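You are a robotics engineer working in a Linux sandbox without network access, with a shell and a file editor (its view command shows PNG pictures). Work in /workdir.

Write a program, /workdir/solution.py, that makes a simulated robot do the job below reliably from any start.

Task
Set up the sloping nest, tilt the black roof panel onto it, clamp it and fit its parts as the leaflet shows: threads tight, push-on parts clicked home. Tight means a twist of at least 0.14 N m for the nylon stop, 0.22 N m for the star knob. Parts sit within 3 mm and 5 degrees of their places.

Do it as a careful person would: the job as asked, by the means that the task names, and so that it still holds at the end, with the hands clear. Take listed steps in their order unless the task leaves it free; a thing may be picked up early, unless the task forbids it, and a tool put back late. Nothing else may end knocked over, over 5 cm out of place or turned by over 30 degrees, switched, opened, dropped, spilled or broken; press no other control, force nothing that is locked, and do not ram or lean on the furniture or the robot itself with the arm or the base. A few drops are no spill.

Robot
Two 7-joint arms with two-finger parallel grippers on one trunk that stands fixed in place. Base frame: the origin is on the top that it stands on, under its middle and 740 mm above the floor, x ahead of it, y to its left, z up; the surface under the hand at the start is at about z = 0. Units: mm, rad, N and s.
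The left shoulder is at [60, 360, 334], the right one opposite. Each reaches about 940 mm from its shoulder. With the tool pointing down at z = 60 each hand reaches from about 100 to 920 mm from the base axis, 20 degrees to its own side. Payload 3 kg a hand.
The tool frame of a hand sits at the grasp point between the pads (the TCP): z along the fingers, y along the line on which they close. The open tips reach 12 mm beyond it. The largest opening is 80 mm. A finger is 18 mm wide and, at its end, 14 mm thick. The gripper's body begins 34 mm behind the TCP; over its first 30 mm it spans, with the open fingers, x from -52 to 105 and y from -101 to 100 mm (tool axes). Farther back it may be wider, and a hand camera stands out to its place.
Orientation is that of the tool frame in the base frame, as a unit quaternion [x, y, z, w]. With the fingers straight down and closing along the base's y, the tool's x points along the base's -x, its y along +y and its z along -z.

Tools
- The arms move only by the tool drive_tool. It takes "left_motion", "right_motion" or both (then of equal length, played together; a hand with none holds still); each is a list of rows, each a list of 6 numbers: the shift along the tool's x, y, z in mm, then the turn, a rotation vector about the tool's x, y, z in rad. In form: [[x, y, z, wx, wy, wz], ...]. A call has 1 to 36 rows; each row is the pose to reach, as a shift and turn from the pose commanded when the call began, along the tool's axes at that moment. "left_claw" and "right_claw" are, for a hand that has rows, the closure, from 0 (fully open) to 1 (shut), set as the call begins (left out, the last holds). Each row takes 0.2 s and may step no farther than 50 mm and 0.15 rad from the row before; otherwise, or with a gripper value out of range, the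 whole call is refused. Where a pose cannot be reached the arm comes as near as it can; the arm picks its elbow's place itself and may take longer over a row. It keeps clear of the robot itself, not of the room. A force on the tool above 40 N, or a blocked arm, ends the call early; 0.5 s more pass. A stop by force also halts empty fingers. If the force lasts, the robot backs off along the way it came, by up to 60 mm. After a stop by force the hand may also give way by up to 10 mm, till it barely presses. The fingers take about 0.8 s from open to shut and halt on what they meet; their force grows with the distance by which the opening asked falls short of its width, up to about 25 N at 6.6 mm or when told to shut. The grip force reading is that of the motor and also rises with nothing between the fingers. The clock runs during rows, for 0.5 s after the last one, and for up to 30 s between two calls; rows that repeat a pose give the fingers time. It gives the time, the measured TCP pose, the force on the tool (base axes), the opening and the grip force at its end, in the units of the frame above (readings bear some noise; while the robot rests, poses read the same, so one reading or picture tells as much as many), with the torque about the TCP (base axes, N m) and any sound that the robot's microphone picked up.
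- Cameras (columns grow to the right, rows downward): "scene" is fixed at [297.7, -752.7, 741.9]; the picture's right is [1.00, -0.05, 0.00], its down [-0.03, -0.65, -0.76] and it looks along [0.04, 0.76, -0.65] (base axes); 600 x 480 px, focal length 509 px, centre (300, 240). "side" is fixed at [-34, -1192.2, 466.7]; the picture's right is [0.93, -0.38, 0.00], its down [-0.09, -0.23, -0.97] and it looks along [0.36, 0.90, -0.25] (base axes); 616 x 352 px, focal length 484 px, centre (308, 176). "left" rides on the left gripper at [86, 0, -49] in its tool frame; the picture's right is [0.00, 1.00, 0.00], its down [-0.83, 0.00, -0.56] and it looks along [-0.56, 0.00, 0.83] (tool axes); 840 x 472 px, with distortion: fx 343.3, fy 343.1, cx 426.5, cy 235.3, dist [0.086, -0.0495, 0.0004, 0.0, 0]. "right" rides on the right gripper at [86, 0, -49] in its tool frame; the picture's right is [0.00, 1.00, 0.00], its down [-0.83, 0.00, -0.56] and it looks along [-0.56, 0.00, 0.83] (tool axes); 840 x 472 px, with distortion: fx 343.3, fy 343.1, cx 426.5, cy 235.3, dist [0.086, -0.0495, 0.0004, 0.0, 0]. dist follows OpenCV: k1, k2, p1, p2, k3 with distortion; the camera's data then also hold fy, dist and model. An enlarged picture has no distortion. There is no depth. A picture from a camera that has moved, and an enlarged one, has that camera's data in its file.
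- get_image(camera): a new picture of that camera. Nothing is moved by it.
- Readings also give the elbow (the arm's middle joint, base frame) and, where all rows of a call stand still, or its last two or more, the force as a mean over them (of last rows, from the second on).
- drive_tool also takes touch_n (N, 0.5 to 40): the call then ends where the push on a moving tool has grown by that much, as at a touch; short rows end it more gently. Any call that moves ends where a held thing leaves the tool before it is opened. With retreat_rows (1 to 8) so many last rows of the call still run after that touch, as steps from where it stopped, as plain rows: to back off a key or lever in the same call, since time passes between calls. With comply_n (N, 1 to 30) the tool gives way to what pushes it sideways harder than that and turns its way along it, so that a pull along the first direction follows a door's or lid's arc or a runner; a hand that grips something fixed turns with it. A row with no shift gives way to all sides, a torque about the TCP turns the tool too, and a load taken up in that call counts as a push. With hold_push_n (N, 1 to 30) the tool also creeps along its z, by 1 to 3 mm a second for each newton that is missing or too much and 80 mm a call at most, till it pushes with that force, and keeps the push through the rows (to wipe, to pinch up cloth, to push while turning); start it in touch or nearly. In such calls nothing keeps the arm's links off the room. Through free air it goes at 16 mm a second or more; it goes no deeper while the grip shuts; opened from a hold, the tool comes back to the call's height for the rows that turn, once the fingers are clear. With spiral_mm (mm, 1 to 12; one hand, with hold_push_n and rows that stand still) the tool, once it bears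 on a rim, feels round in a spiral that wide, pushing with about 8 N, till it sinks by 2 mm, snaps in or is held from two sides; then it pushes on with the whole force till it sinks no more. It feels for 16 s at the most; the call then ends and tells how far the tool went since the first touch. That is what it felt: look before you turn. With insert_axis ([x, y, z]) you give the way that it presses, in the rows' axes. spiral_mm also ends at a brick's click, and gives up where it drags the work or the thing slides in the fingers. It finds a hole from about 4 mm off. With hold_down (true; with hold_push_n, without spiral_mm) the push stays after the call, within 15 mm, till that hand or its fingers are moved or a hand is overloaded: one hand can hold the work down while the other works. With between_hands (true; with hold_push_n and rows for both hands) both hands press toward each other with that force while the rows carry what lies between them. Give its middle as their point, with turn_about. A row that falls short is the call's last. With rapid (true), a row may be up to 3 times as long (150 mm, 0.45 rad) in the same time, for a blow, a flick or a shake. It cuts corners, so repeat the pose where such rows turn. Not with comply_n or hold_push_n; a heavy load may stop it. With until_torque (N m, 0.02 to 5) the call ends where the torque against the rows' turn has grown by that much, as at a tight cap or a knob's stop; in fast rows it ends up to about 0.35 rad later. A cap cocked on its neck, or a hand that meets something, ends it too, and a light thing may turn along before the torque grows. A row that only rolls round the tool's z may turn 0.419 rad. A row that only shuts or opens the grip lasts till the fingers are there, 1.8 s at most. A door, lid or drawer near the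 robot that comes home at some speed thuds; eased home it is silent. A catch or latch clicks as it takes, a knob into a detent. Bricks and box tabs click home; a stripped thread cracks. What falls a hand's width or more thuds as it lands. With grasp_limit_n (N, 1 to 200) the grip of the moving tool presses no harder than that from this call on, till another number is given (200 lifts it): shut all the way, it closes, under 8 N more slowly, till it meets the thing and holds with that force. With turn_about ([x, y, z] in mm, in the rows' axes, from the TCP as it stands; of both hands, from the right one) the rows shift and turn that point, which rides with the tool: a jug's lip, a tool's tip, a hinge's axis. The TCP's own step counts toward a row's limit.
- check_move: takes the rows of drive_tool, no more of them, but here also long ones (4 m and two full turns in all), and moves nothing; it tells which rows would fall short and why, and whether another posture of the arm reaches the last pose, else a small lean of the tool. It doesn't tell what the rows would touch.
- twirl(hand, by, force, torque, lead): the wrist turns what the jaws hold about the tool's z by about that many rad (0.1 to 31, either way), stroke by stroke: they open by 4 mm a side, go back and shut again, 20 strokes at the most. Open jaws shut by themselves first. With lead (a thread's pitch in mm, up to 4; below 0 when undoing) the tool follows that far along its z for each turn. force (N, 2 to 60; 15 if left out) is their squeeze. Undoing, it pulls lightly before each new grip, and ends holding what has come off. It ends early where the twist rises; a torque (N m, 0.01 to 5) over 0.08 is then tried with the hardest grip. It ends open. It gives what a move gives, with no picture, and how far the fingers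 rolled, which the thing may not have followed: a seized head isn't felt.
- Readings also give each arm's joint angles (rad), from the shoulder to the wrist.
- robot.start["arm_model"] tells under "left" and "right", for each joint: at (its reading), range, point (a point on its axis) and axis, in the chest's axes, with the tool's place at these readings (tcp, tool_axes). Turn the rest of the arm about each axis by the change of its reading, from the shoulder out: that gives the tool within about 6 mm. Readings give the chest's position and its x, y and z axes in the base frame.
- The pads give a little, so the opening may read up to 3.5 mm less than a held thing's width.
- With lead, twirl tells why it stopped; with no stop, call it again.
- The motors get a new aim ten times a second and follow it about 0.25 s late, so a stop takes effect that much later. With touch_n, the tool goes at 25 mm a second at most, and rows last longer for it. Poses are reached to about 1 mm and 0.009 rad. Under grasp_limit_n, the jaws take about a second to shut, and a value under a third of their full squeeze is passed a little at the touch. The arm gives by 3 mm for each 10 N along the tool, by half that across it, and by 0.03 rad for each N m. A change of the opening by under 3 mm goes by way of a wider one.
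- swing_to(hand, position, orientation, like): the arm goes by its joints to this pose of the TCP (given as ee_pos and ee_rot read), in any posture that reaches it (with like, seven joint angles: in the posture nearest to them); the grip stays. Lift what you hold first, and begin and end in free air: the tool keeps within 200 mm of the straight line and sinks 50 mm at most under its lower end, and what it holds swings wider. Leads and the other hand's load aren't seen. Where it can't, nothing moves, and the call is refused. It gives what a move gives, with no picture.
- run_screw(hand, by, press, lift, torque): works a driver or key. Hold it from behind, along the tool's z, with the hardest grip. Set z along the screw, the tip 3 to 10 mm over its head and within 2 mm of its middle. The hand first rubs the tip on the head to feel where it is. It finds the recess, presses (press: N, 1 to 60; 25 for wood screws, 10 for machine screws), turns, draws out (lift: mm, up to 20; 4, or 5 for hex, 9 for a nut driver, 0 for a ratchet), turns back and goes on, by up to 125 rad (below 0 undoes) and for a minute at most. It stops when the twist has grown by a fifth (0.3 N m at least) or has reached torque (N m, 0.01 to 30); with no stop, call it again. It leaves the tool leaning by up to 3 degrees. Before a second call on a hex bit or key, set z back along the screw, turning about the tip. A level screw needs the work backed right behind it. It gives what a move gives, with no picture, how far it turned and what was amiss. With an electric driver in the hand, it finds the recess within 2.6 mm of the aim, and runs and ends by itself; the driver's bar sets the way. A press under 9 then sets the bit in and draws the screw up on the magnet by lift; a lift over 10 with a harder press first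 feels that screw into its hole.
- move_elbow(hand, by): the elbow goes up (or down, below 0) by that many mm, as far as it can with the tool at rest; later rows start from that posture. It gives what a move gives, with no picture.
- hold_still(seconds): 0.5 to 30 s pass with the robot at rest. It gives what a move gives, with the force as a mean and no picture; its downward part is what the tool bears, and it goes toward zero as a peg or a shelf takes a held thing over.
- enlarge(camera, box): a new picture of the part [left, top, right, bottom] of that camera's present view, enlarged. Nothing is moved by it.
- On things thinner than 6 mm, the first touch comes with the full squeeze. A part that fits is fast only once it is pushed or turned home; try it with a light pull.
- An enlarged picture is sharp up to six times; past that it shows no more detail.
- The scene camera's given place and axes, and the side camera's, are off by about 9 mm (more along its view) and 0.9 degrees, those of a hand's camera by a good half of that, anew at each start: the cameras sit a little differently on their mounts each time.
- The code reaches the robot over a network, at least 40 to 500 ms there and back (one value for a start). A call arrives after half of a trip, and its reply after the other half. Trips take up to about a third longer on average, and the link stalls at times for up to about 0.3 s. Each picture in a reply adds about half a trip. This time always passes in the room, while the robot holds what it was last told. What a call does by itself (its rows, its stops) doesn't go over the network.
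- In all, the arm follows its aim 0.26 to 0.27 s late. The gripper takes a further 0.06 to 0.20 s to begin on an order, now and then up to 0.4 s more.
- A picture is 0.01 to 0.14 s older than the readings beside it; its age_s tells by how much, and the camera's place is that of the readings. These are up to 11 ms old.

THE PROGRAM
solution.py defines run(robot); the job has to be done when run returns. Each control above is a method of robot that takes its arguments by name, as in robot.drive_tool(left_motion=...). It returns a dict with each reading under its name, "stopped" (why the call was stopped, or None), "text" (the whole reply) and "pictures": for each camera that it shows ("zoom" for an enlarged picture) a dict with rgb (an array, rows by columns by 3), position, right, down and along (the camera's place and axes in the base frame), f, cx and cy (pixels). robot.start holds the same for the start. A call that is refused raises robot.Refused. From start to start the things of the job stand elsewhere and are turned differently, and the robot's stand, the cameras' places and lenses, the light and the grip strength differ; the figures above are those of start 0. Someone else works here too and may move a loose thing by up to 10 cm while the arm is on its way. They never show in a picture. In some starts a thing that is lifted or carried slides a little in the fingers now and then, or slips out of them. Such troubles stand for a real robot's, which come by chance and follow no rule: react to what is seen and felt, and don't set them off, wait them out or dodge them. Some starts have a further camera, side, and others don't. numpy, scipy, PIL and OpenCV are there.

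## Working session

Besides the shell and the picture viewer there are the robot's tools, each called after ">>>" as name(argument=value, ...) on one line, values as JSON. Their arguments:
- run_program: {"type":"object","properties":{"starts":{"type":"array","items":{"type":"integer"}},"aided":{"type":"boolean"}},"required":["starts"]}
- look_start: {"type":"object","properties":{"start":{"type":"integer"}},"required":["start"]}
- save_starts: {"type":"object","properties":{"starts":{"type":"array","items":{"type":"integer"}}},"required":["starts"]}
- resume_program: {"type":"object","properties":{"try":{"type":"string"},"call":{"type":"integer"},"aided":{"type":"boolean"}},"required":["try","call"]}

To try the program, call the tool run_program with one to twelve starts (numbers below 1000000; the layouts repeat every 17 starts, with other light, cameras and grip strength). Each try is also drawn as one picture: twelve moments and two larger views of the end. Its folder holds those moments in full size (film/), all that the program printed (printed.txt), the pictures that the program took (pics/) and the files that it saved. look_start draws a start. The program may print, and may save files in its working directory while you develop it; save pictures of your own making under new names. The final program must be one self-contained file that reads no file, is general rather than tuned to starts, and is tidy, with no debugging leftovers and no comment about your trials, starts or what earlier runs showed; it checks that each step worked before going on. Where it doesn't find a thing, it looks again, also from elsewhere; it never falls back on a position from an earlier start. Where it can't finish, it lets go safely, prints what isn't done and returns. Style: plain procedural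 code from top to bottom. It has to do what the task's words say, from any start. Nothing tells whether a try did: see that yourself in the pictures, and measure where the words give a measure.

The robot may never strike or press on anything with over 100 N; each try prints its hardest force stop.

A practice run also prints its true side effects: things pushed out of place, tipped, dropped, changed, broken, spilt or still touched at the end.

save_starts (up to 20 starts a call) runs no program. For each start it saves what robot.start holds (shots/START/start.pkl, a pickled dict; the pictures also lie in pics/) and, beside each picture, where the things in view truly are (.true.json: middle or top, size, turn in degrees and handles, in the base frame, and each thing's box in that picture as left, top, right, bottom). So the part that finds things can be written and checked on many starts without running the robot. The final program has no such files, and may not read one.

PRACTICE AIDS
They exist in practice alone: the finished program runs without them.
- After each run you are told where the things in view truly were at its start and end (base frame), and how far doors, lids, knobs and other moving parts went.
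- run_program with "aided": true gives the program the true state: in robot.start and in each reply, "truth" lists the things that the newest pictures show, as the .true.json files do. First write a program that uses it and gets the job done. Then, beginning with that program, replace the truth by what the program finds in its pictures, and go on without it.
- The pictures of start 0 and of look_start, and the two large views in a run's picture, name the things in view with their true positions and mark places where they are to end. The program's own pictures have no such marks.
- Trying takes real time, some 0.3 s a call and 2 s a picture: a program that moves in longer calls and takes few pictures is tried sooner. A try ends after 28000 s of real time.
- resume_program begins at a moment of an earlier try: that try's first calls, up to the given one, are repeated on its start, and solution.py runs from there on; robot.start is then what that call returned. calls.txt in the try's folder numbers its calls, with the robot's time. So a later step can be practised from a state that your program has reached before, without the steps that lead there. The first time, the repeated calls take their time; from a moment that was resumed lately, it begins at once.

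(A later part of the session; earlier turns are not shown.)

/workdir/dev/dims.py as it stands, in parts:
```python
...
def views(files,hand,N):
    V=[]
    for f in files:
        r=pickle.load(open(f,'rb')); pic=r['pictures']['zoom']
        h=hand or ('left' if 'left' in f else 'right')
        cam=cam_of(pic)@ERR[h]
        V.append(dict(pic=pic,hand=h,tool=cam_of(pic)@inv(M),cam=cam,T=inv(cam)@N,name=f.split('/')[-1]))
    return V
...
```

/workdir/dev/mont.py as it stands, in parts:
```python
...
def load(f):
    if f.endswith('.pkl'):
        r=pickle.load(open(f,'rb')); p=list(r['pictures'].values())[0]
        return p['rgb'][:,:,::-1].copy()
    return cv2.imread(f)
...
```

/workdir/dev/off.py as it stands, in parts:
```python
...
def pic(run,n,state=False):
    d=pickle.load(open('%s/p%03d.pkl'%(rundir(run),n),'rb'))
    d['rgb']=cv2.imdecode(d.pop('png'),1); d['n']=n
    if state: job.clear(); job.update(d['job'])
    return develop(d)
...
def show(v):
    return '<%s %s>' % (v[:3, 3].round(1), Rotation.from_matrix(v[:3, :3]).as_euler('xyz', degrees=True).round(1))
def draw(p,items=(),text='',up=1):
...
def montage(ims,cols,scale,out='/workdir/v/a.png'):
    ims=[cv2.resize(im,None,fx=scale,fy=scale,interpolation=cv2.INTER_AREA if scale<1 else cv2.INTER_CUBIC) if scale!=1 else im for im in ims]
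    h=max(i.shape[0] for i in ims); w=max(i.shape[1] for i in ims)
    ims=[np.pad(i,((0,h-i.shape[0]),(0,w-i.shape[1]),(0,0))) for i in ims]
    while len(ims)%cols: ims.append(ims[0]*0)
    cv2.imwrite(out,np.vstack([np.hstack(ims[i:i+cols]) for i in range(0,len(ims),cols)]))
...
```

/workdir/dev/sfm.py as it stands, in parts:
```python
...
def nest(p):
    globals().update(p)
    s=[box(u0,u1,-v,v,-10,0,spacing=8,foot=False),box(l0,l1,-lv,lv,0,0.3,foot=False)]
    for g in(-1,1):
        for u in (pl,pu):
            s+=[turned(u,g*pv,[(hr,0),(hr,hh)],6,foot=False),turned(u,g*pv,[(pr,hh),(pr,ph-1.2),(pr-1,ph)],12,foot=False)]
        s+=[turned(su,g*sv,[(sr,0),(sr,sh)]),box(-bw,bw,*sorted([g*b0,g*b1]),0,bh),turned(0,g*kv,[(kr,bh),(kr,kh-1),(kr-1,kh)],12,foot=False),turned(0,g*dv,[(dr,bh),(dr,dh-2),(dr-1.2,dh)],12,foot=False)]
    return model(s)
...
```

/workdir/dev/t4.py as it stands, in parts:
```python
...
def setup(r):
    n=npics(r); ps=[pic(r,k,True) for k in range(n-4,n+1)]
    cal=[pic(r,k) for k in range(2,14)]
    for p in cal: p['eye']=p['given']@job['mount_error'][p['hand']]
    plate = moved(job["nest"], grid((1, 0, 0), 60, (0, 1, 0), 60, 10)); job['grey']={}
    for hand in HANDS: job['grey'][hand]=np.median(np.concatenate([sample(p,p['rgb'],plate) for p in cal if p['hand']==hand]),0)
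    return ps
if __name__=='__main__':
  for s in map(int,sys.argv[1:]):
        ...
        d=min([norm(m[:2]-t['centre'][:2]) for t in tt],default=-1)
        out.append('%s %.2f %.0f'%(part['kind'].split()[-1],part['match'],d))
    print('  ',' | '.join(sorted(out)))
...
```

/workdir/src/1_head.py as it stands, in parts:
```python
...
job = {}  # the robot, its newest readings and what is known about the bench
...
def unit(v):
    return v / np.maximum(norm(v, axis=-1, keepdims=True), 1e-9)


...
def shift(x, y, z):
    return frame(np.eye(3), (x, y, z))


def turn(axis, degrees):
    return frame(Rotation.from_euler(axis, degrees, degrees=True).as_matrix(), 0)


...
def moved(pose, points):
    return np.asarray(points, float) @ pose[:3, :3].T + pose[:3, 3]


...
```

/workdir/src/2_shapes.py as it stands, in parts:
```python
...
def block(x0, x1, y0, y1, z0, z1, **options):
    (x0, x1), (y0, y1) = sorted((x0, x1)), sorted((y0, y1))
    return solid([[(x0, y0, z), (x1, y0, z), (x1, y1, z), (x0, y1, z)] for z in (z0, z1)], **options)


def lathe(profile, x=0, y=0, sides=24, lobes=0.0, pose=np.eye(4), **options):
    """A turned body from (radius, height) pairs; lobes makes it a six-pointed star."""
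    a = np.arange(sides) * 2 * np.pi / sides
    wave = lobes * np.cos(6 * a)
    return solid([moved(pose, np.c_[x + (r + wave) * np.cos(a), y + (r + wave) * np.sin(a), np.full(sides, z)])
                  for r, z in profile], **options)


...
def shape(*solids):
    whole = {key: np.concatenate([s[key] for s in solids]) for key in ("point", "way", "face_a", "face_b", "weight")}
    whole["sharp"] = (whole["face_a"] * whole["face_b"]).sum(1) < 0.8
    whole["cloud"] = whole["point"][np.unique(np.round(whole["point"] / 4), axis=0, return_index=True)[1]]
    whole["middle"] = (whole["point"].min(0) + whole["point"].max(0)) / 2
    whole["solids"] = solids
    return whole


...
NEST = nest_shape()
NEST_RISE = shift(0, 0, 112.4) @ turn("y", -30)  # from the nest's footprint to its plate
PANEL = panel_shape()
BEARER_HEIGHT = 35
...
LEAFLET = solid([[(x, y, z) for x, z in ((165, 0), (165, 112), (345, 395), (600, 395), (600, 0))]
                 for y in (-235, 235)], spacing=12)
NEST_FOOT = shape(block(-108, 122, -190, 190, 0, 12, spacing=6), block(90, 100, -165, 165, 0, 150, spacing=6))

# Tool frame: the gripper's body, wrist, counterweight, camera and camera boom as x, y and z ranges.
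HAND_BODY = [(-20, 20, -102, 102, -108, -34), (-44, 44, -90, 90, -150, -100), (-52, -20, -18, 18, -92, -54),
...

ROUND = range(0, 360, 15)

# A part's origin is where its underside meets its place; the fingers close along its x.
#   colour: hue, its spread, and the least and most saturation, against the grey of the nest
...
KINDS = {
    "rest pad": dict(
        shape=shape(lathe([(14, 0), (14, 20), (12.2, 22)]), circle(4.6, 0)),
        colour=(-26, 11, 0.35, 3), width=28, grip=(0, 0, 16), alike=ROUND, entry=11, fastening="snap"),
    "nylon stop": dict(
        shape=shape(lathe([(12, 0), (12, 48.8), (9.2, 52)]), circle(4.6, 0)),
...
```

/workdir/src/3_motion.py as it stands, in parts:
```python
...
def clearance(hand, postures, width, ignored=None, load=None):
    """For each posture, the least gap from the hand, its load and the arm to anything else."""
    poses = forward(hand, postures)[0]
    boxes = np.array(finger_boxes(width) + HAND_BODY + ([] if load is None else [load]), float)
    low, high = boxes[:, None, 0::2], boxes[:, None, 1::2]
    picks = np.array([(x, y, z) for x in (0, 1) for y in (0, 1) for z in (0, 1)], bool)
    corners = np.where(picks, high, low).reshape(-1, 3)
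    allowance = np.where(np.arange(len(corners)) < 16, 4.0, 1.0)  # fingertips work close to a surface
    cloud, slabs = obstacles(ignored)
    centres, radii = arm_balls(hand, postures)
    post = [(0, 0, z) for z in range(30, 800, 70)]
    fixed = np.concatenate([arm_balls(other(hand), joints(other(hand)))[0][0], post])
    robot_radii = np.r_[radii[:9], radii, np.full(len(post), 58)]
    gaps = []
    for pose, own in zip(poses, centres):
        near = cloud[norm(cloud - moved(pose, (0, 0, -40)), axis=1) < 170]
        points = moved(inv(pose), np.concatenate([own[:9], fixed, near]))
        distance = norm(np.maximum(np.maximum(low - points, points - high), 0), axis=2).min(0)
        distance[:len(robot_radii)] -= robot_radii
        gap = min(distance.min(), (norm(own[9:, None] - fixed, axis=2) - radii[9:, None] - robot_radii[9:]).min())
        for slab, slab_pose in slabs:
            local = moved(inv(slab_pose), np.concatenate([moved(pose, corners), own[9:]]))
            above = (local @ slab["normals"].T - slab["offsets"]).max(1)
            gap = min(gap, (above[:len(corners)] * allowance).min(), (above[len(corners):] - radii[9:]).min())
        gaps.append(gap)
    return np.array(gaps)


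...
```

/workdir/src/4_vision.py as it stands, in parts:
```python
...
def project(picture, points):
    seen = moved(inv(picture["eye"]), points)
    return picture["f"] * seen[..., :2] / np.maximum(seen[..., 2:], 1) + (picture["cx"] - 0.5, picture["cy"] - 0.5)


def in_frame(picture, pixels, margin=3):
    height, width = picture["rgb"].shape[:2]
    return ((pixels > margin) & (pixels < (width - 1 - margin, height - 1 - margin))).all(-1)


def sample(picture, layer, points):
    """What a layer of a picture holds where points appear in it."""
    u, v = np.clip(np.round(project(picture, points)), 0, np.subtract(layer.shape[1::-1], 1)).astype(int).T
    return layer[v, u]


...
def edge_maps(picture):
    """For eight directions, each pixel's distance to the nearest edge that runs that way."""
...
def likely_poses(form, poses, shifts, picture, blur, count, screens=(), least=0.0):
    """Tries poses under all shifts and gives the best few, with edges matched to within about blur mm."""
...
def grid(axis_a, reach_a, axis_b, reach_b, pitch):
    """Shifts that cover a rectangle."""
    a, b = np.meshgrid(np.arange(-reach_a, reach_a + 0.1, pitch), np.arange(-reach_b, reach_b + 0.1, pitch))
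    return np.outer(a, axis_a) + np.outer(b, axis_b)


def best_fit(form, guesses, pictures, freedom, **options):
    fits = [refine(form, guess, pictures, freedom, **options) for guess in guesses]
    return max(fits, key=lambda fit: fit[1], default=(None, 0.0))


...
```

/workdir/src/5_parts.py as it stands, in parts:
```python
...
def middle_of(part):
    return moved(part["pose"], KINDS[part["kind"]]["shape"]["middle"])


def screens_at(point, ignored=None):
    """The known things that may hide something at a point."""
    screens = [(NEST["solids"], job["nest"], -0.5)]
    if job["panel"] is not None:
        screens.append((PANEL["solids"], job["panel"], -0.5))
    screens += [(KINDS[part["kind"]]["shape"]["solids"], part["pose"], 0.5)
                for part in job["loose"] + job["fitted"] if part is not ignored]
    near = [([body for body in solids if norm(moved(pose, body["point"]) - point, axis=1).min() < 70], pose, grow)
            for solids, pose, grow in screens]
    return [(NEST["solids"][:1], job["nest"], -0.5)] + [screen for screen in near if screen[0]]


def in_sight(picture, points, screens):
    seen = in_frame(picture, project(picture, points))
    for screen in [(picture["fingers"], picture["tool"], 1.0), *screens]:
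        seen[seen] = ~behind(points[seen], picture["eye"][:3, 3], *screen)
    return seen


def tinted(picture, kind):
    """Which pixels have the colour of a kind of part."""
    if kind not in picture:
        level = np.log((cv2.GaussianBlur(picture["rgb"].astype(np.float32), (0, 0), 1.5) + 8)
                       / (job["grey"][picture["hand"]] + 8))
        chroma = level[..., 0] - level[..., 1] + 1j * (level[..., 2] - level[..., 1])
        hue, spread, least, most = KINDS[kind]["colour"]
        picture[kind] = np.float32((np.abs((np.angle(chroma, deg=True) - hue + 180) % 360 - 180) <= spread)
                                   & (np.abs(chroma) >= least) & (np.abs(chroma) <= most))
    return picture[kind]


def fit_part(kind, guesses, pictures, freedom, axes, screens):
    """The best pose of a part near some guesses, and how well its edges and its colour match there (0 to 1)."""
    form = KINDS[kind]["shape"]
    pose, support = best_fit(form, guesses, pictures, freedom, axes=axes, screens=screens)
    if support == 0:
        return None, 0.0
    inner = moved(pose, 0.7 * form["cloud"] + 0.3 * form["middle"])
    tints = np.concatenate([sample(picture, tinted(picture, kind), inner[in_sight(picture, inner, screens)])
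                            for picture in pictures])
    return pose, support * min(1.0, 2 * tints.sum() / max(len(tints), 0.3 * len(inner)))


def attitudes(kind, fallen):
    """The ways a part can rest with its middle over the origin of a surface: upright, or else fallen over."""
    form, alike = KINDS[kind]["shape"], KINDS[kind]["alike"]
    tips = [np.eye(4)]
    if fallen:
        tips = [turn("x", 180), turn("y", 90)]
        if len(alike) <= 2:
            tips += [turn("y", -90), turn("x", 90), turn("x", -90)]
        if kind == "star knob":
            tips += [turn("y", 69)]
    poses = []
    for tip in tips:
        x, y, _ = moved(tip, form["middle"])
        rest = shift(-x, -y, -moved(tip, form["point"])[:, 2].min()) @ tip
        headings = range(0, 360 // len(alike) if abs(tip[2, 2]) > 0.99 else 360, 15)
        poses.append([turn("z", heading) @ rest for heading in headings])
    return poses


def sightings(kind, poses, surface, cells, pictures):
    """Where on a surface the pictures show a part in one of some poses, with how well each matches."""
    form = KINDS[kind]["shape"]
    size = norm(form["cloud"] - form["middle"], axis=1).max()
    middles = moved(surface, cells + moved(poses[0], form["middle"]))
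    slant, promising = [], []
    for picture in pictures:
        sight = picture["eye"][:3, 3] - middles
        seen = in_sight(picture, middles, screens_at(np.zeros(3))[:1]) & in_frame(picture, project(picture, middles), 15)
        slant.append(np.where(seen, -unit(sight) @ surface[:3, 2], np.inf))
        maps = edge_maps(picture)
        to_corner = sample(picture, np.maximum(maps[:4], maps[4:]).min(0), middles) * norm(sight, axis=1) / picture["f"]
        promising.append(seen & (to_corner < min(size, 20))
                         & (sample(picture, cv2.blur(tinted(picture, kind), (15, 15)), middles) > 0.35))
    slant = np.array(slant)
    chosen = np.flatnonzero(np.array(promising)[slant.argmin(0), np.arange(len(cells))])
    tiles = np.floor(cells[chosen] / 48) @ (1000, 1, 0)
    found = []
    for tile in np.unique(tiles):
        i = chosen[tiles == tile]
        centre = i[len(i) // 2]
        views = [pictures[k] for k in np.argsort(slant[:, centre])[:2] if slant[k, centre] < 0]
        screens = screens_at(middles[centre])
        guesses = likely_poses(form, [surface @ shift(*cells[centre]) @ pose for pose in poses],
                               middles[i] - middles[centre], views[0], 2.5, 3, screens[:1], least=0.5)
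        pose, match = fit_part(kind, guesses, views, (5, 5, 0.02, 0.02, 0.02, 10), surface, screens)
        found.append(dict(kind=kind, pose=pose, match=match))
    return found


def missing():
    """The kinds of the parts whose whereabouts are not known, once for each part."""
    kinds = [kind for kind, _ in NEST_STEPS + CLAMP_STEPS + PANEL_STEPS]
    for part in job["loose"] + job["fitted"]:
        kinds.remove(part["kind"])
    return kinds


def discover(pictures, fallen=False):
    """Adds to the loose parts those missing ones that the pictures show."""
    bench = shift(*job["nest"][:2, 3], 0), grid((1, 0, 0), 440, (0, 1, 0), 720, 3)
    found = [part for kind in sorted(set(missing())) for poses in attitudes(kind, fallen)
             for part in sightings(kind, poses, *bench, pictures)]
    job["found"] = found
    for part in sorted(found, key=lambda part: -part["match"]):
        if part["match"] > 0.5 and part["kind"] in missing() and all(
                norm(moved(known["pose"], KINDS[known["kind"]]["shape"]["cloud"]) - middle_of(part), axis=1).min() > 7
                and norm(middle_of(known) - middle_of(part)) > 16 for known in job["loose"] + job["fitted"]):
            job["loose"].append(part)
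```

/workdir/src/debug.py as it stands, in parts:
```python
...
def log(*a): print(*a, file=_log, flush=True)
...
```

```bash
cd /workdir && cat > dev/t5.py <<'EOF'
exec(open('/workdir/dev/t4.py').read().split("if __name__=='__main__':\n  for")[0])
_f=fit_part
def fit_part(kind,guesses,views,*a):
    r=_f(kind,guesses,views,*a)
    if kind=='drain spout': print([show(g) for g in guesses],[v['n'] for v in views],r[0] is not None and show(r[0]),r[1])
    return r
ps=setup('010_start5'); kind='drain spout'
sightings(kind,attitudes(kind,False)[0],shift(*job['nest'][:2,3],0),grid((1,0,0),440,(0,1,0),720,3),ps)
form=KINDS[kind]['shape']; ims=[]
for p in ps[2:]:
    g=likely_poses(form,[shift(376,-257,0)],grid((1,0,0),12,(0,1,0),12,1),p,1.5,1)
    r=_f(kind,g,[p],(5,5,.02,.02,.02,10),np.eye(4),[]); print(show(g[0]),show(r[0]),r[1])
    u,v=(project(p,moved(r[0],form['middle']))*6).astype(int)
    ims.append(draw(p,[(form,r[0])],up=6)[v-200:v+200,u-200:u+200])
montage(ims,3,1)
EOF
python dev/t5.py
```

```text
['<[ 376.8 -255.6    0.1] [0. 0. 0.]>'] [18, 17] <[ 376.4 -255.4    0.1] [-0.  -0.   0.7]> 0.22694218499602078
[] [18, 17] False 0.0
['<[ 451.8 -207.6    0.1] [0. 0. 0.]>'] [19] <[ 451.9 -207.2    0.1] [0.  0.  1.7]> 0.594532439038824
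<[ 375. -253.    0.] [0. 0. 0.]> <[ 374.2 -253.5   -0. ] [ 0.  -0.  -0.1]> 0.4159429335995503
<[ 375. -254.    0.] [0. 0. 0.]> <[ 374.8 -253.8   -0. ] [0.  0.  5.3]> 0.47124109644003714
<[ 375. -254.    0.] [0. 0. 0.]> <[ 374.7 -254.    -0. ] [ 0.   0.  10.3]> 0.5001247903961799
```

View /workdir/v/a.png

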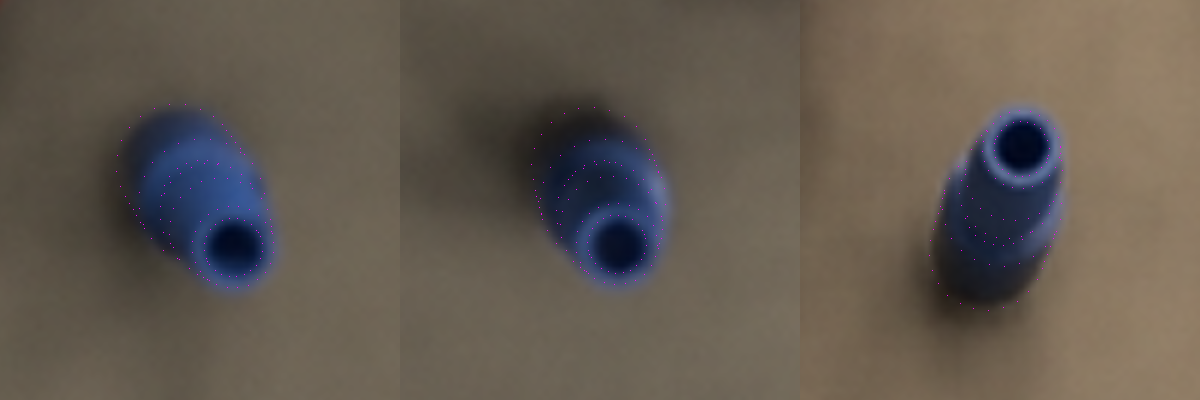

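```bash
cd /workdir && python - <<'EOF'
s=open('src/2_shapes.py').read()
s=s.replace('''# Tool frame: the gripper's''','''# The feet of the robot's two arms and the post between them.
TRUNK = [lathe([(100, 0), (68, 140), (68, 400)], 40, y, 12, spacing=20) for y in (-360, 360)]
TRUNK += [lathe([(50, 0), (50, 700)], sides=12, spacing=20)]

# Tool frame: the gripper's''')
open('src/2_shapes.py','w').write(s)
s=open('src/5_parts.py').read()
s=s.replace('''def screens_at(point''','''def large_screens():
    """The large bodies that may hide any place: solids, their pose and a margin."""
    screens = [(NEST["solids"][:1], job["nest"], -0.5), (TRUNK, np.eye(4), 0),
               ([LEAFLET, *NEST_FOOT["solids"]], job["nest"] @ inv(NEST_RISE), 0)]
    return screens + ([] if job["panel"] is None else [(PANEL["solids"][:1], job["panel"], -0.5)])


def screens_at(point''')
s=s.replace('''return [(NEST["solids"][:1], job["nest"], -0.5)] + [screen for''','''return large_screens() + [screen for''')
s=s.replace("screens_at(np.zeros(3))[:1]","large_screens()")
s=s.replace('''        pose, match = fit_part(kind, guesses, views, (5, 5''','''        guesses = likely_poses(form, guesses, grid(surface[:3, 0], 4, surface[:3, 1], 4, 0.8), views[0], 1, 3, screens)
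        pose, match = fit_part(kind, guesses, views, (5, 5''')
s=s.replace("views[0], 2.5, 3, screens[:1], least=0.5)","views[0], 2.5, 4, screens[:1], least=0.45)")
s+='''def fit_panel(guesses, pictures, freedom):
    screens = [(NEST["solids"], job["nest"], -0.5)]
    screens += [(KINDS[part["kind"]]["shape"]["solids"], part["pose"], 0.5) for part in job["fitted"]]
    return best_fit(PANEL, guesses, pictures, freedom, spans=(10, 6, 4, 3, 2), screens=screens)


def find_panel():
    """Locates the panel on its bearers, left of the nest."""
    for offset in ((-35, 355, 0), (0, 450, 0), (-120, 300, 0), (90, 330, 0)):
        place = job["nest"][:3, 3] * (1, 1, 0) + offset
        picture = look_down(place, 440)
        if picture:
            poses = [shift(*place[:2], BEARER_HEIGHT) @ turn("z", heading) for heading in range(0, 360, 5)]
            guesses = likely_poses(PANEL, poses, grid((1, 0, 0), 150, (0, 1, 0), 150, 5), picture, 4, 4)
            pose, support = fit_panel(guesses, [picture], (10, 10, 1, 0.3, 0.3, 5))
            if support > 0.55:
                job["panel"] = pose
                return
    raise RuntimeError("the roof panel was not found")


'''
open('src/5_parts.py','w').write(s)
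s=open('dev/t4.py').read()
s=s.replace("    return ps\n","""    global look_down
    look_down=lambda *a: pic(r,n-5)
    find_panel(); print(show(job['panel']),fit_panel([job['panel']],[look_down()],(1,1,1,1,1,1))[1],fit_panel([job['panel']@turn('z',180)],[look_down()],(5,5,1,1,1,1))[1])
    return ps
""")
s=s.replace("""        out.append('%s %.2f %.0f'%(part['kind'].split()[-1],part['match'],d))""","""        out.append('%s %.2f %.0f'%(part['kind'].split()[-1],part['match'],d)+(' FLIP' if part['kind'] in('clamp bar','motor') and part['pose'][0,0]*(1 if part['kind']=='motor' else -1)<0 else ''))""")
open('dev/t4.py','w').write(s)
EOF
sed -i 's/part\["match"\] > 0.5 and/part["match"] > 0.35 and/' src/5_parts.py
(python dev/t4.py 2 3 5 7 > /tmp/a.txt &  python dev/t4.py 8 11 14 1; wait; cat /tmp/a.txt)
```

```text
<[395.1 504.7  35.1] [ 0.   0.1 90. ]> 0.9552756362133935 0.5564379688180708
start 8 33.9s missing [] 611
   bar 0.81 0 | bar 0.91 1 | box 0.85 -1 | buffer 0.88 0 | buffer 0.88 0 | knob 0.83 1 | knob 0.86 0 | motor 0.46 -1 | pad 0.67 1 | pad 0.80 1 | pad 0.82 0 | pad 0.84 0 | slider 0.64 1 | slider 0.70 1 | spout 0.65 75 | spout 0.67 1 | stop 0.75 1 | stop 0.76 0
   rej [('rail slider', 0.62, [57.0, 440.0]), ('rail slider', 0.61, [60.0, 438.0]), ('rail slider', 0.57, [18.0, -40.0]), ('rail slider', 0.52, [595.0, 12.0])]
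<[394.9 405.   34.8] [-0.   0.2 89.9]> 0.9418168444120958 0.5493634476163873
start 11 29.9s missing [] 568
   bar 0.82 0 | bar 0.91 0 | box 0.80 -1 | buffer 0.81 0 | buffer 0.86 0 | knob 0.72 1 | knob 0.80 1 | motor 0.69 -1 | pad 0.75 0 | pad 0.75 0 | pad 0.82 0 | pad 0.86 1 | slider 0.62 266 | slider 0.68 0 | spout 0.55 158 | spout 0.61 0 | stop 0.74 1 | stop 0.75 0
   rej [('rail slider', 0.56, [-13.0, -310.0]), ('rail slider', 0.55, [426.0, -308.0]), ('rail slider', 0.55, [426.0, -308.0]), ('rail slider', 0.5, [51.0, 291.0])]
<[344.7 555.2  34.8] [ 0.1  0.1 90. ]> 0.9393005502446146 0.5462788969791887
start 14 33.9s missing [] 600
   bar 0.81 1 | bar 0.85 1 | box 0.89 -1 | buffer 0.73 1 | buffer 0.85 1 | knob 0.76 1 | knob 0.80 1 | motor 0.62 -1 | pad 0.77 1 | pad 0.78 1 | pad 0.82 1 | pad 0.85 1 | slider 0.73 1 | slider 0.80 1 | spout 0.60 0 | spout 0.60 260 | stop 0.72 0 | stop 0.76 1
   rej [('rail slider', 0.59, [60.0, 437.0]), ('rail slider', 0.59, [59.0, 437.0]), ('rail slider', 0.48, [774.0, -406.0]), ('rail slider', 0.44, [766.0, -443.0])]
<[345.1 555.2  34.8] [ 0.   0.  90.1]> 0.8836586894391584 0.4953506212696611
start 1 25.3s missing [] 561
   bar 0.65 1 | bar 0.72 1 | box 0.89 -1 | buffer 0.72 1 | buffer 0.74 1 | knob 0.72 0 | knob 0.74 1 | motor 0.55 -1 | pad 0.65 0 | pad 0.67 1 | pad 0.68 0 | pad 0.72 0 | slider 0.59 1 | slider 0.68 0 | spout 0.48 1 | spout 0.49 101 | stop 0.60 1 | stop 0.68 1
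   rej [('rail slider', 0.58, [61.0, 436.0]), ('rail slider', 0.58, [61.0, 436.0]), ('nylon stop', 0.41, [473.0, -209.0]), ('rail slider', 0.39, [755.0, -430.0])]
<[395.3 404.5  34.9] [-0.1  0.1 90. ]> 0.947863833709418 0.5448652950808139
start 2 32.0s missing [] 579
   bar 0.76 1 | bar 0.82 1 | box 0.88 -1 | buffer 0.83 1 | buffer 0.90 1 | knob 0.77 0 | knob 0.88 1 | motor 0.50 -1 | pad 0.78 1 | pad 0.78 1 | pad 0.81 1 | pad 0.83 1 | slider 0.71 0 | slider 0.72 1 | spout 0.55 99 | spout 0.70 0 | stop 0.71 1 | stop 0.74 1
   rej [('rail slider', 0.54, [55.0, 301.0]), ('rail slider', 0.52, [74.0, 429.0]), ('rail slider', 0.47, [586.0, -287.0]), ('rail slider', 0.46, [513.0, -363.0])]
<[394.5 505.2  35.1] [-0.   0.1 89.9]> 0.945853292440237 0.554569853469534
start 3 28.9s missing [] 572
   bar 0.81 0 | bar 0.89 1 | box 0.81 -1 | buffer 0.79 1 | buffer 0.84 0 | knob 0.75 0 | knob 0.77 0 | motor 0.67 -1 | pad 0.71 0 | pad 0.74 0 | pad 0.79 1 | pad 0.81 0 | slider 0.64 1 | slider 0.70 1 | spout 0.65 1 | spout 0.68 103 | stop 0.69 1 | stop 0.80 1
   rej [('rail slider', 0.54, [608.0, -204.0]), ('rail slider', 0.5, [811.0, -489.0]), ('rail slider', 0.47, [834.0, -467.0]), ('rail slider', 0.44, [110.0, 420.0])]
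<[394.5 405.8  34.8] [ 0.   0.  90.1]> 0.9059221820442785 0.5185497101145061
start 5 26.8s missing [] 527
   bar 0.71 0 | bar 0.74 1 | box 0.87 -1 | buffer 0.78 1 | buffer 0.79 1 | knob 0.73 1 | knob 0.74 1 | motor 0.61 -1 | pad 0.71 1 | pad 0.72 0 | pad 0.74 1 | pad 0.75 1 | slider 0.63 1 | slider 0.64 1 | spout 0.44 90 | spout 0.62 1 | stop 0.71 0 | stop 0.72 1
   rej [('rail slider', 0.45, [511.0, -384.0]), ('rail slider', 0.4, [506.0, -408.0]), ('nylon stop', 0.4, [44.0, 287.0]), ('nylon stop', 0.38, [44.0, 287.0])]
<[344.7 554.7  34.9] [ 0.   0.1 90. ]> 0.9502680944387198 0.5540945922886084
start 7 31.2s missing [] 633
   bar 0.78 1 | bar 0.89 0 | box 0.81 -1 | buffer 0.85 0 | buffer 0.85 1 | knob 0.74 0 | knob 0.79 1 | motor 0.68 -1 | pad 0.77 0 | pad 0.82 0 | pad 0.85 1 | pad 0.85 1 | slider 0.60 680 | slider 0.79 0 | spout 0.57 62 | spout 0.62 0 | stop 0.75 1 | stop 0.78 1
   rej [('rail slider', 0.56, [570.0, -141.0]), ('rail slider', 0.55, [450.0, -292.0]), ('rail slider', 0.55, [565.0, -151.0]), ('rail slider', 0.5, [762.0, -440.0])]
```

```bash
cd /workdir && python - <<'EOF'
s=open('src/5_parts.py').read()
a=s.index('def tinted'); b=s.index('def fit_part')
s=s[:a]+'''def tinted(picture, colour):
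    """Which pixels have a colour."""
    if "chroma" not in picture:
        level = np.log((cv2.GaussianBlur(picture["rgb"].astype(np.float32), (0, 0), 1.5) + 8)
                       / (job["grey"][picture["hand"]] + 8))
        picture["chroma"] = level[..., 0] - level[..., 1] + 1j * (level[..., 2] - level[..., 1])
    if colour not in picture:
        hue, spread, least, most = colour
        off_hue = np.abs((np.angle(picture["chroma"], deg=True) - hue + 180) % 360 - 180)
        saturation = np.abs(picture["chroma"])
        picture[colour] = np.float32((off_hue <= spread) & (saturation >= least) & (saturation <= most))
    return picture[colour]


def share_tinted(pictures, colour, points, screens):
    """The share of some points that show in a colour, of those that are in sight."""
    tints = np.concatenate([sample(picture, tinted(picture, colour), points[in_sight(picture, points, screens)])
                            for picture in pictures])
    return tints.sum() / max(len(tints), 0.2 * len(points))


'''+s[b:]
a=s.index('    tints = np.concatenate([sample(picture, tinted(picture, kind)'); b=s.index('def attitudes')
s=s[:a]+'''    return pose, support * min(1.0, share_tinted(pictures, KINDS[kind]["colour"], inner, screens) / 0.4)


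'''+s[b:]
a=s.index('def sightings'); b=s.index('def missing')
s=s[:a]+'''def sightings(kind, poses, cells, pictures):
    """Where on the bench the pictures show a part in one of some poses, with how well each matches."""
    form, colour = KINDS[kind]["shape"], KINDS[kind]["colour"]
    size = norm(form["cloud"] - form["middle"], axis=1).max()
    around = lathe([(size + 6, 0), (size + 14, 0.1)])["corners"]
    middles = cells + moved(poses[0], form["middle"])
    promising = []
    for picture in pictures:
        maps, scale = edge_maps(picture), picture["f"] / picture["eye"][2, 3]
        hopeful = ((np.maximum(maps[:4], maps[4:]).min(0) < min(size, 20) * scale)
                   & (cv2.blur(tinted(picture, colour), (15, 15)) > 0.35)
                   & (cv2.blur(tinted(picture, BENCH_COLOUR), (int(3 * size * scale),) * 2) > 0.2))
        promising.append(sample(picture, hopeful, middles) & in_frame(picture, project(picture, middles)))
    middles, promising = middles[np.any(promising, 0)], np.array(promising)[:, np.any(promising, 0)]
    steepness = np.array([unit(picture["eye"][:3, 3] - middles)[:, 2] * in_sight(picture, middles, large_screens())
                          * in_frame(picture, project(picture, middles), 15) for picture in pictures])
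    chosen = np.flatnonzero(promising[steepness.argmax(0), np.arange(len(middles))] & steepness.any(0))
    tiles = np.floor(middles[chosen] / 48) @ (1000, 1, 0)
    found = []
    for tile in np.unique(tiles):
        i = chosen[tiles == tile]
        centre = i[len(i) // 2]
        views = [pictures[k] for k in np.argsort(-steepness[:, centre])[:3] if steepness[k, centre] > 0]
        guesses = likely_poses(form, [shift(*middles[centre, :2], 0) @ pose for pose in poses],
                               middles[i] - middles[centre], views[0], 2.5, 4, large_screens()[:1], least=0.45)
        if guesses:
            screens = screens_at(middles[centre])
            guesses = likely_poses(form, guesses, grid((1, 0, 0), 4, (0, 1, 0), 4, 0.8), views[0], 1, 3, screens)
            pose, match = fit_part(kind, guesses, views, (5, 5, 0.02, 0.02, 0.02, 10), np.eye(4), screens)
            if match > 0.35:
                bench = share_tinted(views, BENCH_COLOUR, around + moved(pose, form["middle"]), screens)
                found.append(dict(kind=kind, pose=pose, match=match * min(1.0, bench / 0.65)))
    return found


'''+s[b:]
s=s.replace('''    bench = shift(*job["nest"][:2, 3], 0), grid((1, 0, 0), 440, (0, 1, 0), 720, 3)
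''','''    cells = grid((1, 0, 0), 440, (0, 1, 0), 720, 3) + job["nest"][:3, 3] * (1, 1, 0)
''').replace("sightings(kind, poses, *bench, pictures)","sightings(kind, poses, cells, pictures)")
s=s.replace("if support > 0.55:\n                job[\"panel\"]","if support > 0.68:\n                job[\"panel\"]")
open('src/5_parts.py','w').write(s)
s=open('src/2_shapes.py').read()
s=s.replace("ROUND = range(0, 360, 15)\n","ROUND = range(0, 360, 15)\nBENCH_COLOUR = (-52, 25, 0.08, 0.3)\n")
open('src/2_shapes.py','w').write(s)
EOF
(python dev/t4.py 2 3 5 7 > /tmp/a.txt &  python dev/t4.py 8 11 14 1; wait; cat /tmp/a.txt) | grep -v '^<' | sed -e 's/pad [0-9.]* [01] | //g' -e 's/knob [0-9.]* [01] | //g' -e 's/buffer [0-9.]* [01] | //g'
```

```text
start 8 17.8s missing [] 48
   bar 0.86 1 | bar 0.88 1 | box 0.85 -1 | motor 0.46 -1 | slider 0.67 1 | slider 0.68 399 | spout 0.66 75 | spout 0.67 1 | stop 0.75 1 | stop 0.80 0
   rej [('rail slider', 0.64, [438.0, -320.0]), ('rail slider', 0.63, [438.0, -320.0]), ('rail slider', 0.62, [57.0, 440.0]), ('rail slider', 0.58, [62.0, 436.0])]
start 11 15.6s missing [] 51
   bar 0.80 0 | bar 0.86 0 | box 0.80 -1 | motor 0.69 -1 | slider 0.63 828 | slider 0.66 0 | spout 0.55 158 | spout 0.66 0 | stop 0.69 0 | stop 0.69 1
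   rej [('rail slider', 0.59, [426.0, -308.0]), ('rail slider', 0.54, [426.0, -308.0]), ('rail slider', 0.54, [597.0, -97.0]), ('rail slider', 0.46, [51.0, 291.0])]
start 14 18.0s missing [] 48
   bar 0.81 1 | bar 0.82 1 | box 0.89 -1 | motor 0.66 -1 | slider 0.68 1 | slider 0.71 1 | spout 0.61 0 | spout 0.61 260 | stop 0.72 0 | stop 0.75 1
   rej [('rail slider', 0.59, [60.0, 437.0]), ('rail slider', 0.49, [49.0, 444.0]), ('motor', 0.44, [560.0, -42.0]), ('rail slider', 0.43, [544.0, 51.0])]
start 1 16.7s missing [] 34
   bar 0.68 0 | bar 0.74 1 | box 0.89 -1 | motor 0.55 -1 | slider 0.60 1 | slider 0.61 0 | spout 0.48 1 | spout 0.49 101 | stop 0.60 0 | stop 0.69 1
   rej [('rail slider', 0.58, [61.0, 436.0]), ('rail slider', 0.52, [497.0, -131.0]), ('rail slider', 0.42, [67.0, 432.0]), ('rail slider', 0.39, [479.0, -220.0])]
start 2 15.9s missing [] 44
   bar 0.81 1 | bar 0.82 1 | box 0.88 -1 | buffer 0.83 2 | motor 0.50 -1 | slider 0.70 0 | slider 0.70 1 | spout 0.55 99 | spout 0.66 0 | stop 0.70 1 | stop 0.76 1
   rej [('rail slider', 0.52, [74.0, 429.0]), ('rail slider', 0.46, [513.0, -363.0]), ('rail slider', 0.46, [514.0, -386.0]), ('rail slider', 0.42, [550.0, -94.0])]
start 3 16.6s missing [] 45
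   bar 0.83 0 | bar 0.90 0 | box 0.81 -1 | motor 0.67 -1 | slider 0.64 0 | slider 0.71 1 | spout 0.66 1 | spout 0.66 103 | stop 0.69 1 | stop 0.77 1
   rej [('rail slider', 0.54, [608.0, -204.0]), ('rail slider', 0.44, [110.0, 420.0]), ('rail slider', 0.43, [575.0, -143.0]), ('rail slider', 0.41, [575.0, -143.0])]
start 5 13.7s missing [] 37
   bar 0.66 0 | bar 0.77 1 | box 0.87 -1 | motor 0.59 -1 | slider 0.64 1 | slider 0.67 1 | spout 0.45 90 | spout 0.62 1 | stop 0.70 0 | stop 0.70 1
   rej [('rail slider', 0.45, [511.0, -384.0]), ('rail slider', 0.44, [79.0, 426.0]), ('rail slider', 0.4, [506.0, -408.0]), ('rail slider', 0.4, [551.0, -99.0])]
start 7 20.9s missing [] 48
   bar 0.81 1 | bar 0.88 0 | box 0.81 -1 | motor 0.68 -1 | slider 0.60 680 | slider 0.78 0 | spout 0.58 62 | spout 0.61 0 | stop 0.71 1 | stop 0.76 1
   rej [('rail slider', 0.56, [570.0, -141.0]), ('rail slider', 0.55, [565.0, -151.0]), ('motor', 0.54, [587.0, -54.0]), ('rail slider', 0.53, [450.0, -292.0])]
```

```bash
cd /workdir && cat > dev/t5.py <<'EOF'
exec(open('/workdir/dev/t4.py').read().split("if __name__=='__main__':\n  for")[0])
ims=[]
for s in (8,11,7):
    ps=setup('010_start%d'%s); job.update(pickle.load(open('/workdir/dev/job%d.pkl'%s,'rb')))
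    for q in job['loose']:
        if q['kind'] in('rail slider','motor'):
            m=middle_of(q); p=max([p for p in ps if in_sight(p,m[None],large_screens())[0]],key=lambda p:unit(p['eye'][:3,3]-m)[2])
            u,v=(project(p,m)*3).astype(int); print(s,q['kind'],m)
            im=np.pad(draw(p,[(KINDS[q['kind']]['shape'],q['pose'])],up=3),((200,200),(200,200),(0,0)))
            ims.append(im[v:v+400,u:u+400])
montage(ims,3,1)
EOF
python dev/t5.py
```

```text
<[395.1 504.7  35.1] [ 0.   0.1 90. ]> 0.9552756362133935 0.5564379688180708Traceback (most recent call last):
  File "/workdir/dev/t5.py", line 7, in <module>
    m=middle_of(q); p=max([p for p in ps if in_sight(p,m[None],large_screens())[0]],key=lambda p:unit(p['eye'][:3,3]-m)[2])
                      ~~~^^^^^^^^^^^^^^^^^^^^^^^^^^^^^^^^^^^^^^^^^^^^^^^^^^^^^^^^^^^^^^^^^^^^^^^^^^^^^^^^^^^^^^^^^^^^^^^^^^
ValueError: max() iterable argument is empty
```

View /workdir/v/a.png

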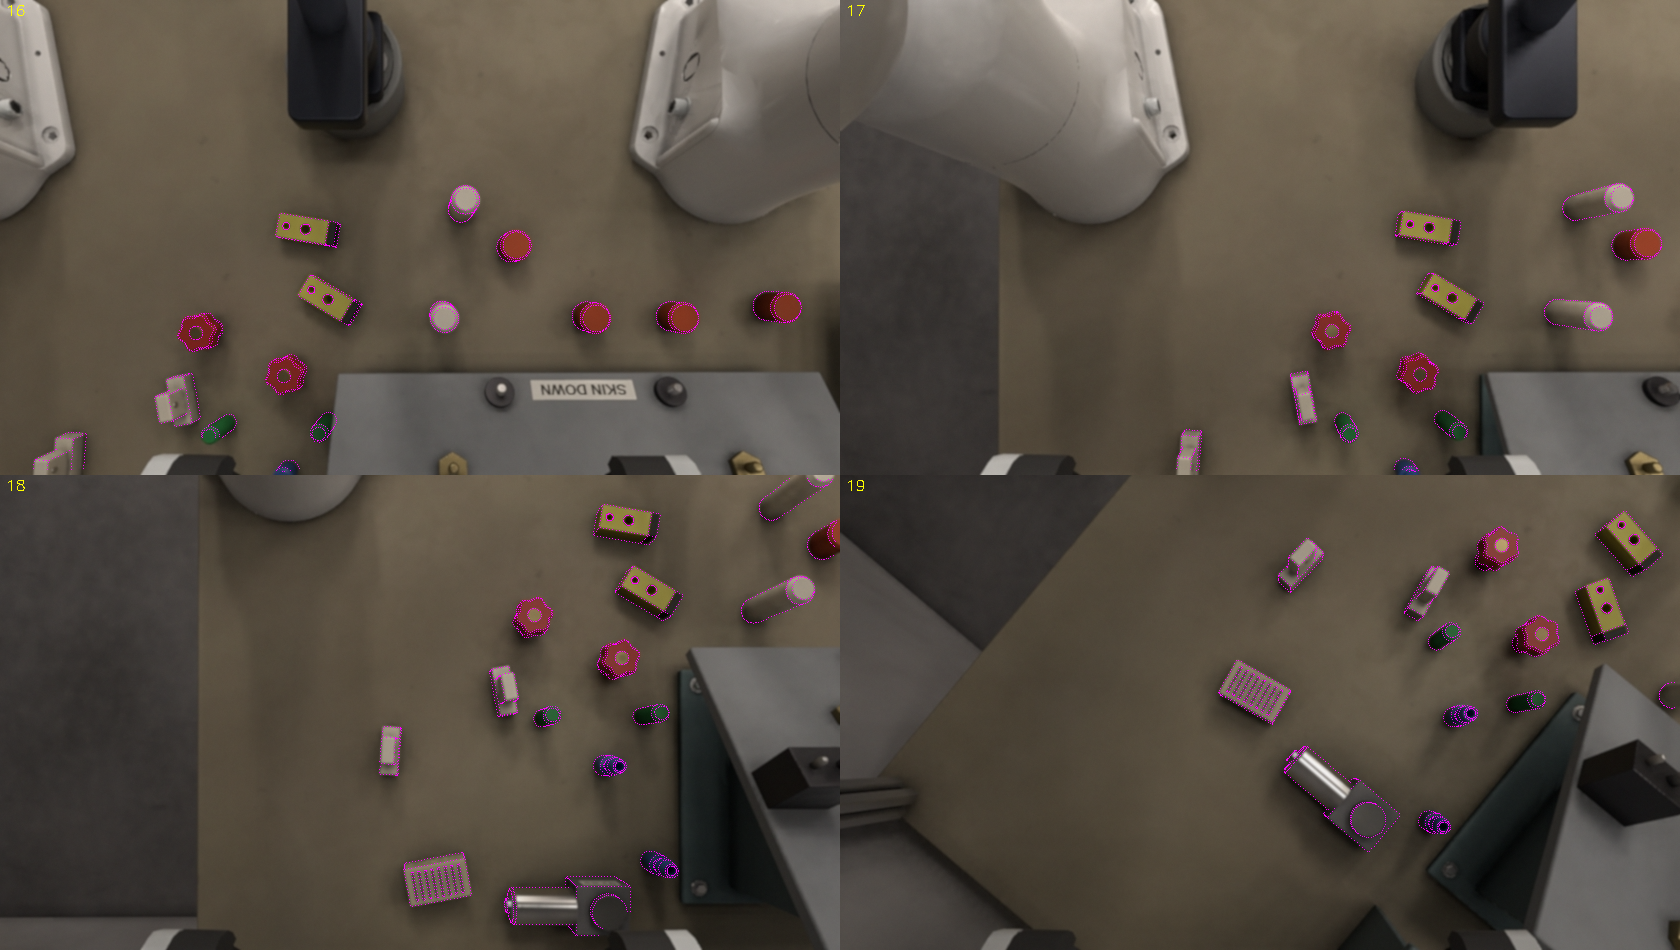

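```bash
cd /workdir && python - <<'EOF'
s=open('src/5_parts.py').read()
s=s.replace('''                found.append(dict(kind=kind, pose=pose, match=match * min(1.0, bench / 0.65)))''','''                shown = max(in_sight(view, moved(pose, form["cloud"]), screens).mean() for view in views)
                found.append(dict(kind=kind, pose=pose, match=match * shown * min(1.0, bench / 0.65)))''')
open('src/5_parts.py','w').write(s)
s=open('src/2_shapes.py').read()
s=s.replace('TRUNK = [lathe([(100, 0), (68, 140), (68, 400)], 40, y, 12, spacing=20) for y in (-360, 360)]\nTRUNK += [lathe([(50, 0), (50, 700)], sides=12, spacing=20)]',
'''TRUNK = ([block(-95, 85, y - 95, y + 95, 0, 25, spacing=20) for y in (-360, 360)]
         + [lathe([(72, 0), (58, 400)], 60, y, 12, spacing=20) for y in (-360, 360)]
         + [lathe([(48, 0), (48, 700)], sides=12, spacing=20)])''')
open('src/2_shapes.py','w').write(s)
EOF
(python dev/t4.py 2 3 5 7 > /tmp/a.txt &  python dev/t4.py 8 11 14 1; wait; cat /tmp/a.txt) | grep -v '^<' | sed -e 's/pad [0-9.]* [01] | //g' -e 's/knob [0-9.]* [01] | //g' -e 's/buffer [0-9.]* [01] | //g'  -e 's/bar [0-9.]* [01] | //g'
```

```text
start 8 19.4s missing [] 48
   box 0.85 -1 | motor 0.46 -1 | slider 0.64 1 | slider 0.67 1 | spout 0.66 75 | spout 0.67 1 | stop 0.75 1 | stop 0.80 0
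   rej [('rail slider', 0.42, [451.0, -254.0]), ('nylon stop', 0.4, [578.0, -238.0]), ('rail slider', 0.4, [578.0, -230.0]), ('nylon stop', 0.38, [457.0, -238.0])]
start 11 16.9s missing [] 47
   box 0.80 -1 | motor 0.69 -1 | slider 0.59 1 | slider 0.66 0 | spout 0.55 158 | spout 0.66 0 | stop 0.69 0 | stop 0.69 1
   rej [('nylon stop', 0.46, [578.0, -240.0]), ('nylon stop', 0.41, [579.0, -240.0]), ('rail slider', 0.41, [473.0, -380.0]), ('rail slider', 0.4, [552.0, -230.0])]
start 14 17.7s missing [] 42
   box 0.89 -1 | motor 0.66 -1 | slider 0.68 1 | slider 0.71 1 | spout 0.61 0 | spout 0.61 260 | stop 0.72 0 | stop 0.75 1
   rej [('rail slider', 0.41, [547.0, -69.0]), ('rail slider', 0.4, [390.0, -186.0]), ('rail slider', 0.4, [390.0, -192.0]), ('rail slider', 0.39, [385.0, -189.0])]
start 1 16.3s missing [] 32
   box 0.89 -1 | motor 0.55 -1 | slider 0.60 1 | slider 0.61 0 | spout 0.48 1 | spout 0.49 101 | stop 0.60 0 | stop 0.69 1
   rej [('rail slider', 0.52, [497.0, -131.0]), ('rail slider', 0.39, [479.0, -220.0]), ('rail slider', 0.39, [479.0, -221.0]), ('rail slider', 0.39, [479.0, -238.0])]
start 2 17.5s missing [] 43
   box 0.88 -1 | buffer 0.83 2 | motor 0.50 -1 | slider 0.70 0 | slider 0.70 1 | spout 0.55 99 | spout 0.66 0 | stop 0.70 1 | stop 0.76 1
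   rej [('rail slider', 0.46, [513.0, -363.0]), ('rail slider', 0.46, [514.0, -386.0]), ('nylon stop', 0.41, [577.0, -240.0]), ('nylon stop', 0.39, [577.0, -240.0])]
start 3 18.6s missing [] 44
   box 0.81 -1 | motor 0.67 -1 | slider 0.64 0 | slider 0.71 1 | spout 0.66 1 | spout 0.66 103 | stop 0.69 1 | stop 0.77 1
   rej [('rail slider', 0.54, [608.0, -204.0]), ('rail slider', 0.43, [575.0, -143.0]), ('rail slider', 0.41, [575.0, -143.0]), ('rail slider', 0.4, [575.0, -144.0])]
start 5 16.7s missing [] 30
   box 0.87 -1 | motor 0.59 -1 | slider 0.64 1 | slider 0.67 1 | spout 0.45 90 | spout 0.62 1 | stop 0.70 0 | stop 0.70 1
   rej [('rail slider', 0.45, [511.0, -384.0]), ('rail slider', 0.4, [506.0, -408.0]), ('motor', 0.37, [531.0, -200.0]), ('rail slider', 0.35, [551.0, -234.0])]
start 7 18.5s missing [] 47
   box 0.81 -1 | motor 0.68 -1 | slider 0.56 193 | slider 0.78 0 | spout 0.58 62 | spout 0.61 0 | stop 0.71 1 | stop 0.76 1
   rej [('rail slider', 0.53, [450.0, -292.0]), ('rail slider', 0.47, [450.0, -292.0]), ('rail slider', 0.46, [595.0, -108.0]), ('nylon stop', 0.45, [543.0, -154.0])]
```

```bash
cd /workdir && python - <<'EOF'
s=open('src/5_parts.py').read()
a=s.index('def discover'); b=s.index('def fit_panel')
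s=s[:a]+'''def overlap(part, known):
    points = moved(inv(known["pose"]) @ part["pose"], KINDS[part["kind"]]["shape"]["inner"])
    return any(outside(body, points).min() < 0 for body in KINDS[known["kind"]]["shape"]["solids"])


def discover(pictures, fallen=False):
    """Adds to the loose parts those missing ones that the pictures show, the large ones first."""
    cells = grid((1, 0, 0), 440, (0, 1, 0), 720, 3) + job["nest"][:3, 3] * (1, 1, 0)
    found = [part for kind in sorted(set(missing())) for poses in attitudes(kind, fallen)
             for part in sightings(kind, poses, cells, pictures)]
    job["found"] = found
    for part in sorted(found, key=lambda part: (KINDS[part["kind"]]["width"] < 33, -part["match"])):
        if (part["match"] > 0.35 and part["kind"] in missing()
                and not any(overlap(part, known) for known in job["loose"])):
            job["loose"].append(part)


'''+s[b:]
s=s.replace('''    inner = moved(pose, 0.7 * form["cloud"] + 0.3 * form["middle"])
''','''    inner = moved(pose, form["inner"])
''')
open('src/5_parts.py','w').write(s)
s=open('src/2_shapes.py').read()
s=s.replace('''    whole["solids"] = solids
    return whole
''','''    whole["inner"] = 0.7 * whole["cloud"] + 0.3 * whole["middle"]
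    whole["solids"] = solids
    return whole


def outside(body, points):
    """How far points are outside a convex body; below 0 inside it."""
    return (points @ body["normals"].T - body["offsets"]).max(1)
''')
open('src/2_shapes.py','w').write(s)
s=open('src/3_motion.py').read()
s=s.replace('''            local = moved(inv(slab_pose), np.concatenate([moved(pose, corners), own[9:]]))
            above = (local @ slab["normals"].T - slab["offsets"]).max(1)
''','''            above = outside(slab, moved(inv(slab_pose), np.concatenate([moved(pose, corners), own[9:]])))
''')
open('src/3_motion.py','w').write(s)
EOF
(python dev/t4.py 2 3 5 7 > /tmp/a.txt &  python dev/t4.py 8 11 14 1; wait; cat /tmp/a.txt) | grep -v -e '^<' -e rej | sed -e 's/pad [0-9.]* [01] | //g' -e 's/knob [0-9.]* [01] | //g' -e 's/buffer [0-9.]* [01] | //g'  -e 's/bar [0-9.]* [01] | //g'
```

```text
start 8 18.9s missing [] 48
   box 0.85 -1 | motor 0.46 -1 | slider 0.64 1 | slider 0.67 1 | spout 0.66 75 | spout 0.67 1 | stop 0.75 1 | stop 0.80 0
start 11 16.6s missing [] 47
   box 0.80 -1 | motor 0.69 -1 | slider 0.59 1 | slider 0.66 0 | spout 0.55 158 | spout 0.66 0 | stop 0.69 0 | stop 0.69 1
start 14 16.8s missing [] 42
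   box 0.89 -1 | motor 0.66 -1 | slider 0.68 1 | slider 0.71 1 | spout 0.61 0 | spout 0.61 260 | stop 0.72 0 | stop 0.75 1
start 1 16.2s missing [] 32
   box 0.89 -1 | motor 0.55 -1 | slider 0.60 1 | slider 0.61 0 | spout 0.48 1 | spout 0.49 101 | stop 0.60 0 | stop 0.69 1
start 2 17.4s missing [] 43
   box 0.88 -1 | buffer 0.83 2 | motor 0.50 -1 | slider 0.70 0 | slider 0.70 1 | spout 0.55 99 | spout 0.66 0 | stop 0.70 1 | stop 0.76 1
start 3 19.0s missing [] 44
   box 0.81 -1 | motor 0.67 -1 | slider 0.64 0 | slider 0.71 1 | spout 0.66 1 | spout 0.66 103 | stop 0.69 1 | stop 0.77 1
start 5 16.1s missing [] 30
   box 0.87 -1 | motor 0.59 -1 | slider 0.64 1 | slider 0.67 1 | spout 0.45 90 | spout 0.62 1 | stop 0.70 0 | stop 0.70 1
start 7 19.5s missing [] 47
   box 0.81 -1 | motor 0.68 -1 | slider 0.56 193 | slider 0.78 0 | spout 0.58 62 | spout 0.61 0 | stop 0.71 1 | stop 0.76 1
```

```bash
cd /workdir && cat > dev/t5.py <<'EOF'
exec(open('/workdir/dev/t4.py').read().split("if __name__=='__main__':\n  for")[0])
ims=[]
for s in (7,):
    ps=setup('010_start%d'%s); job.update(pickle.load(open('/workdir/dev/job%d.pkl'%s,'rb')))
    for q in job['loose']+[dict(kind='rail slider',pose=shift(450,-292,0)@turn('z',-70))]:
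        if q['kind'] in('rail slider','motor'):
            m=middle_of(q); p=max([p for p in ps if in_sight(p,m[None],[])[0]],key=lambda p:unit(p['eye'][:3,3]-m)[2])
            u,v=(project(p,m)*3).astype(int); print(s,q['kind'],m)
            im=np.pad(draw(p,[(KINDS[q['kind']]['shape'],q['pose'])],up=3),((200,200),(200,200),(0,0)))
            ims.append(im[v:v+400,u:u+400])
montage(ims,4,1)
EOF
python dev/t5.py
```

```text
<[344.7 554.7  34.9] [ 0.   0.1 90. ]> 0.9502680944387198 0.5540945922886084
7 motor [ 556.97 -112.71   16.15]
7 rail slider [ 331.79 -186.74   18.  ]
7 rail slider [ 570.37 -140.64   18.  ]
7 rail slider [ 450. -292.   18.]
```

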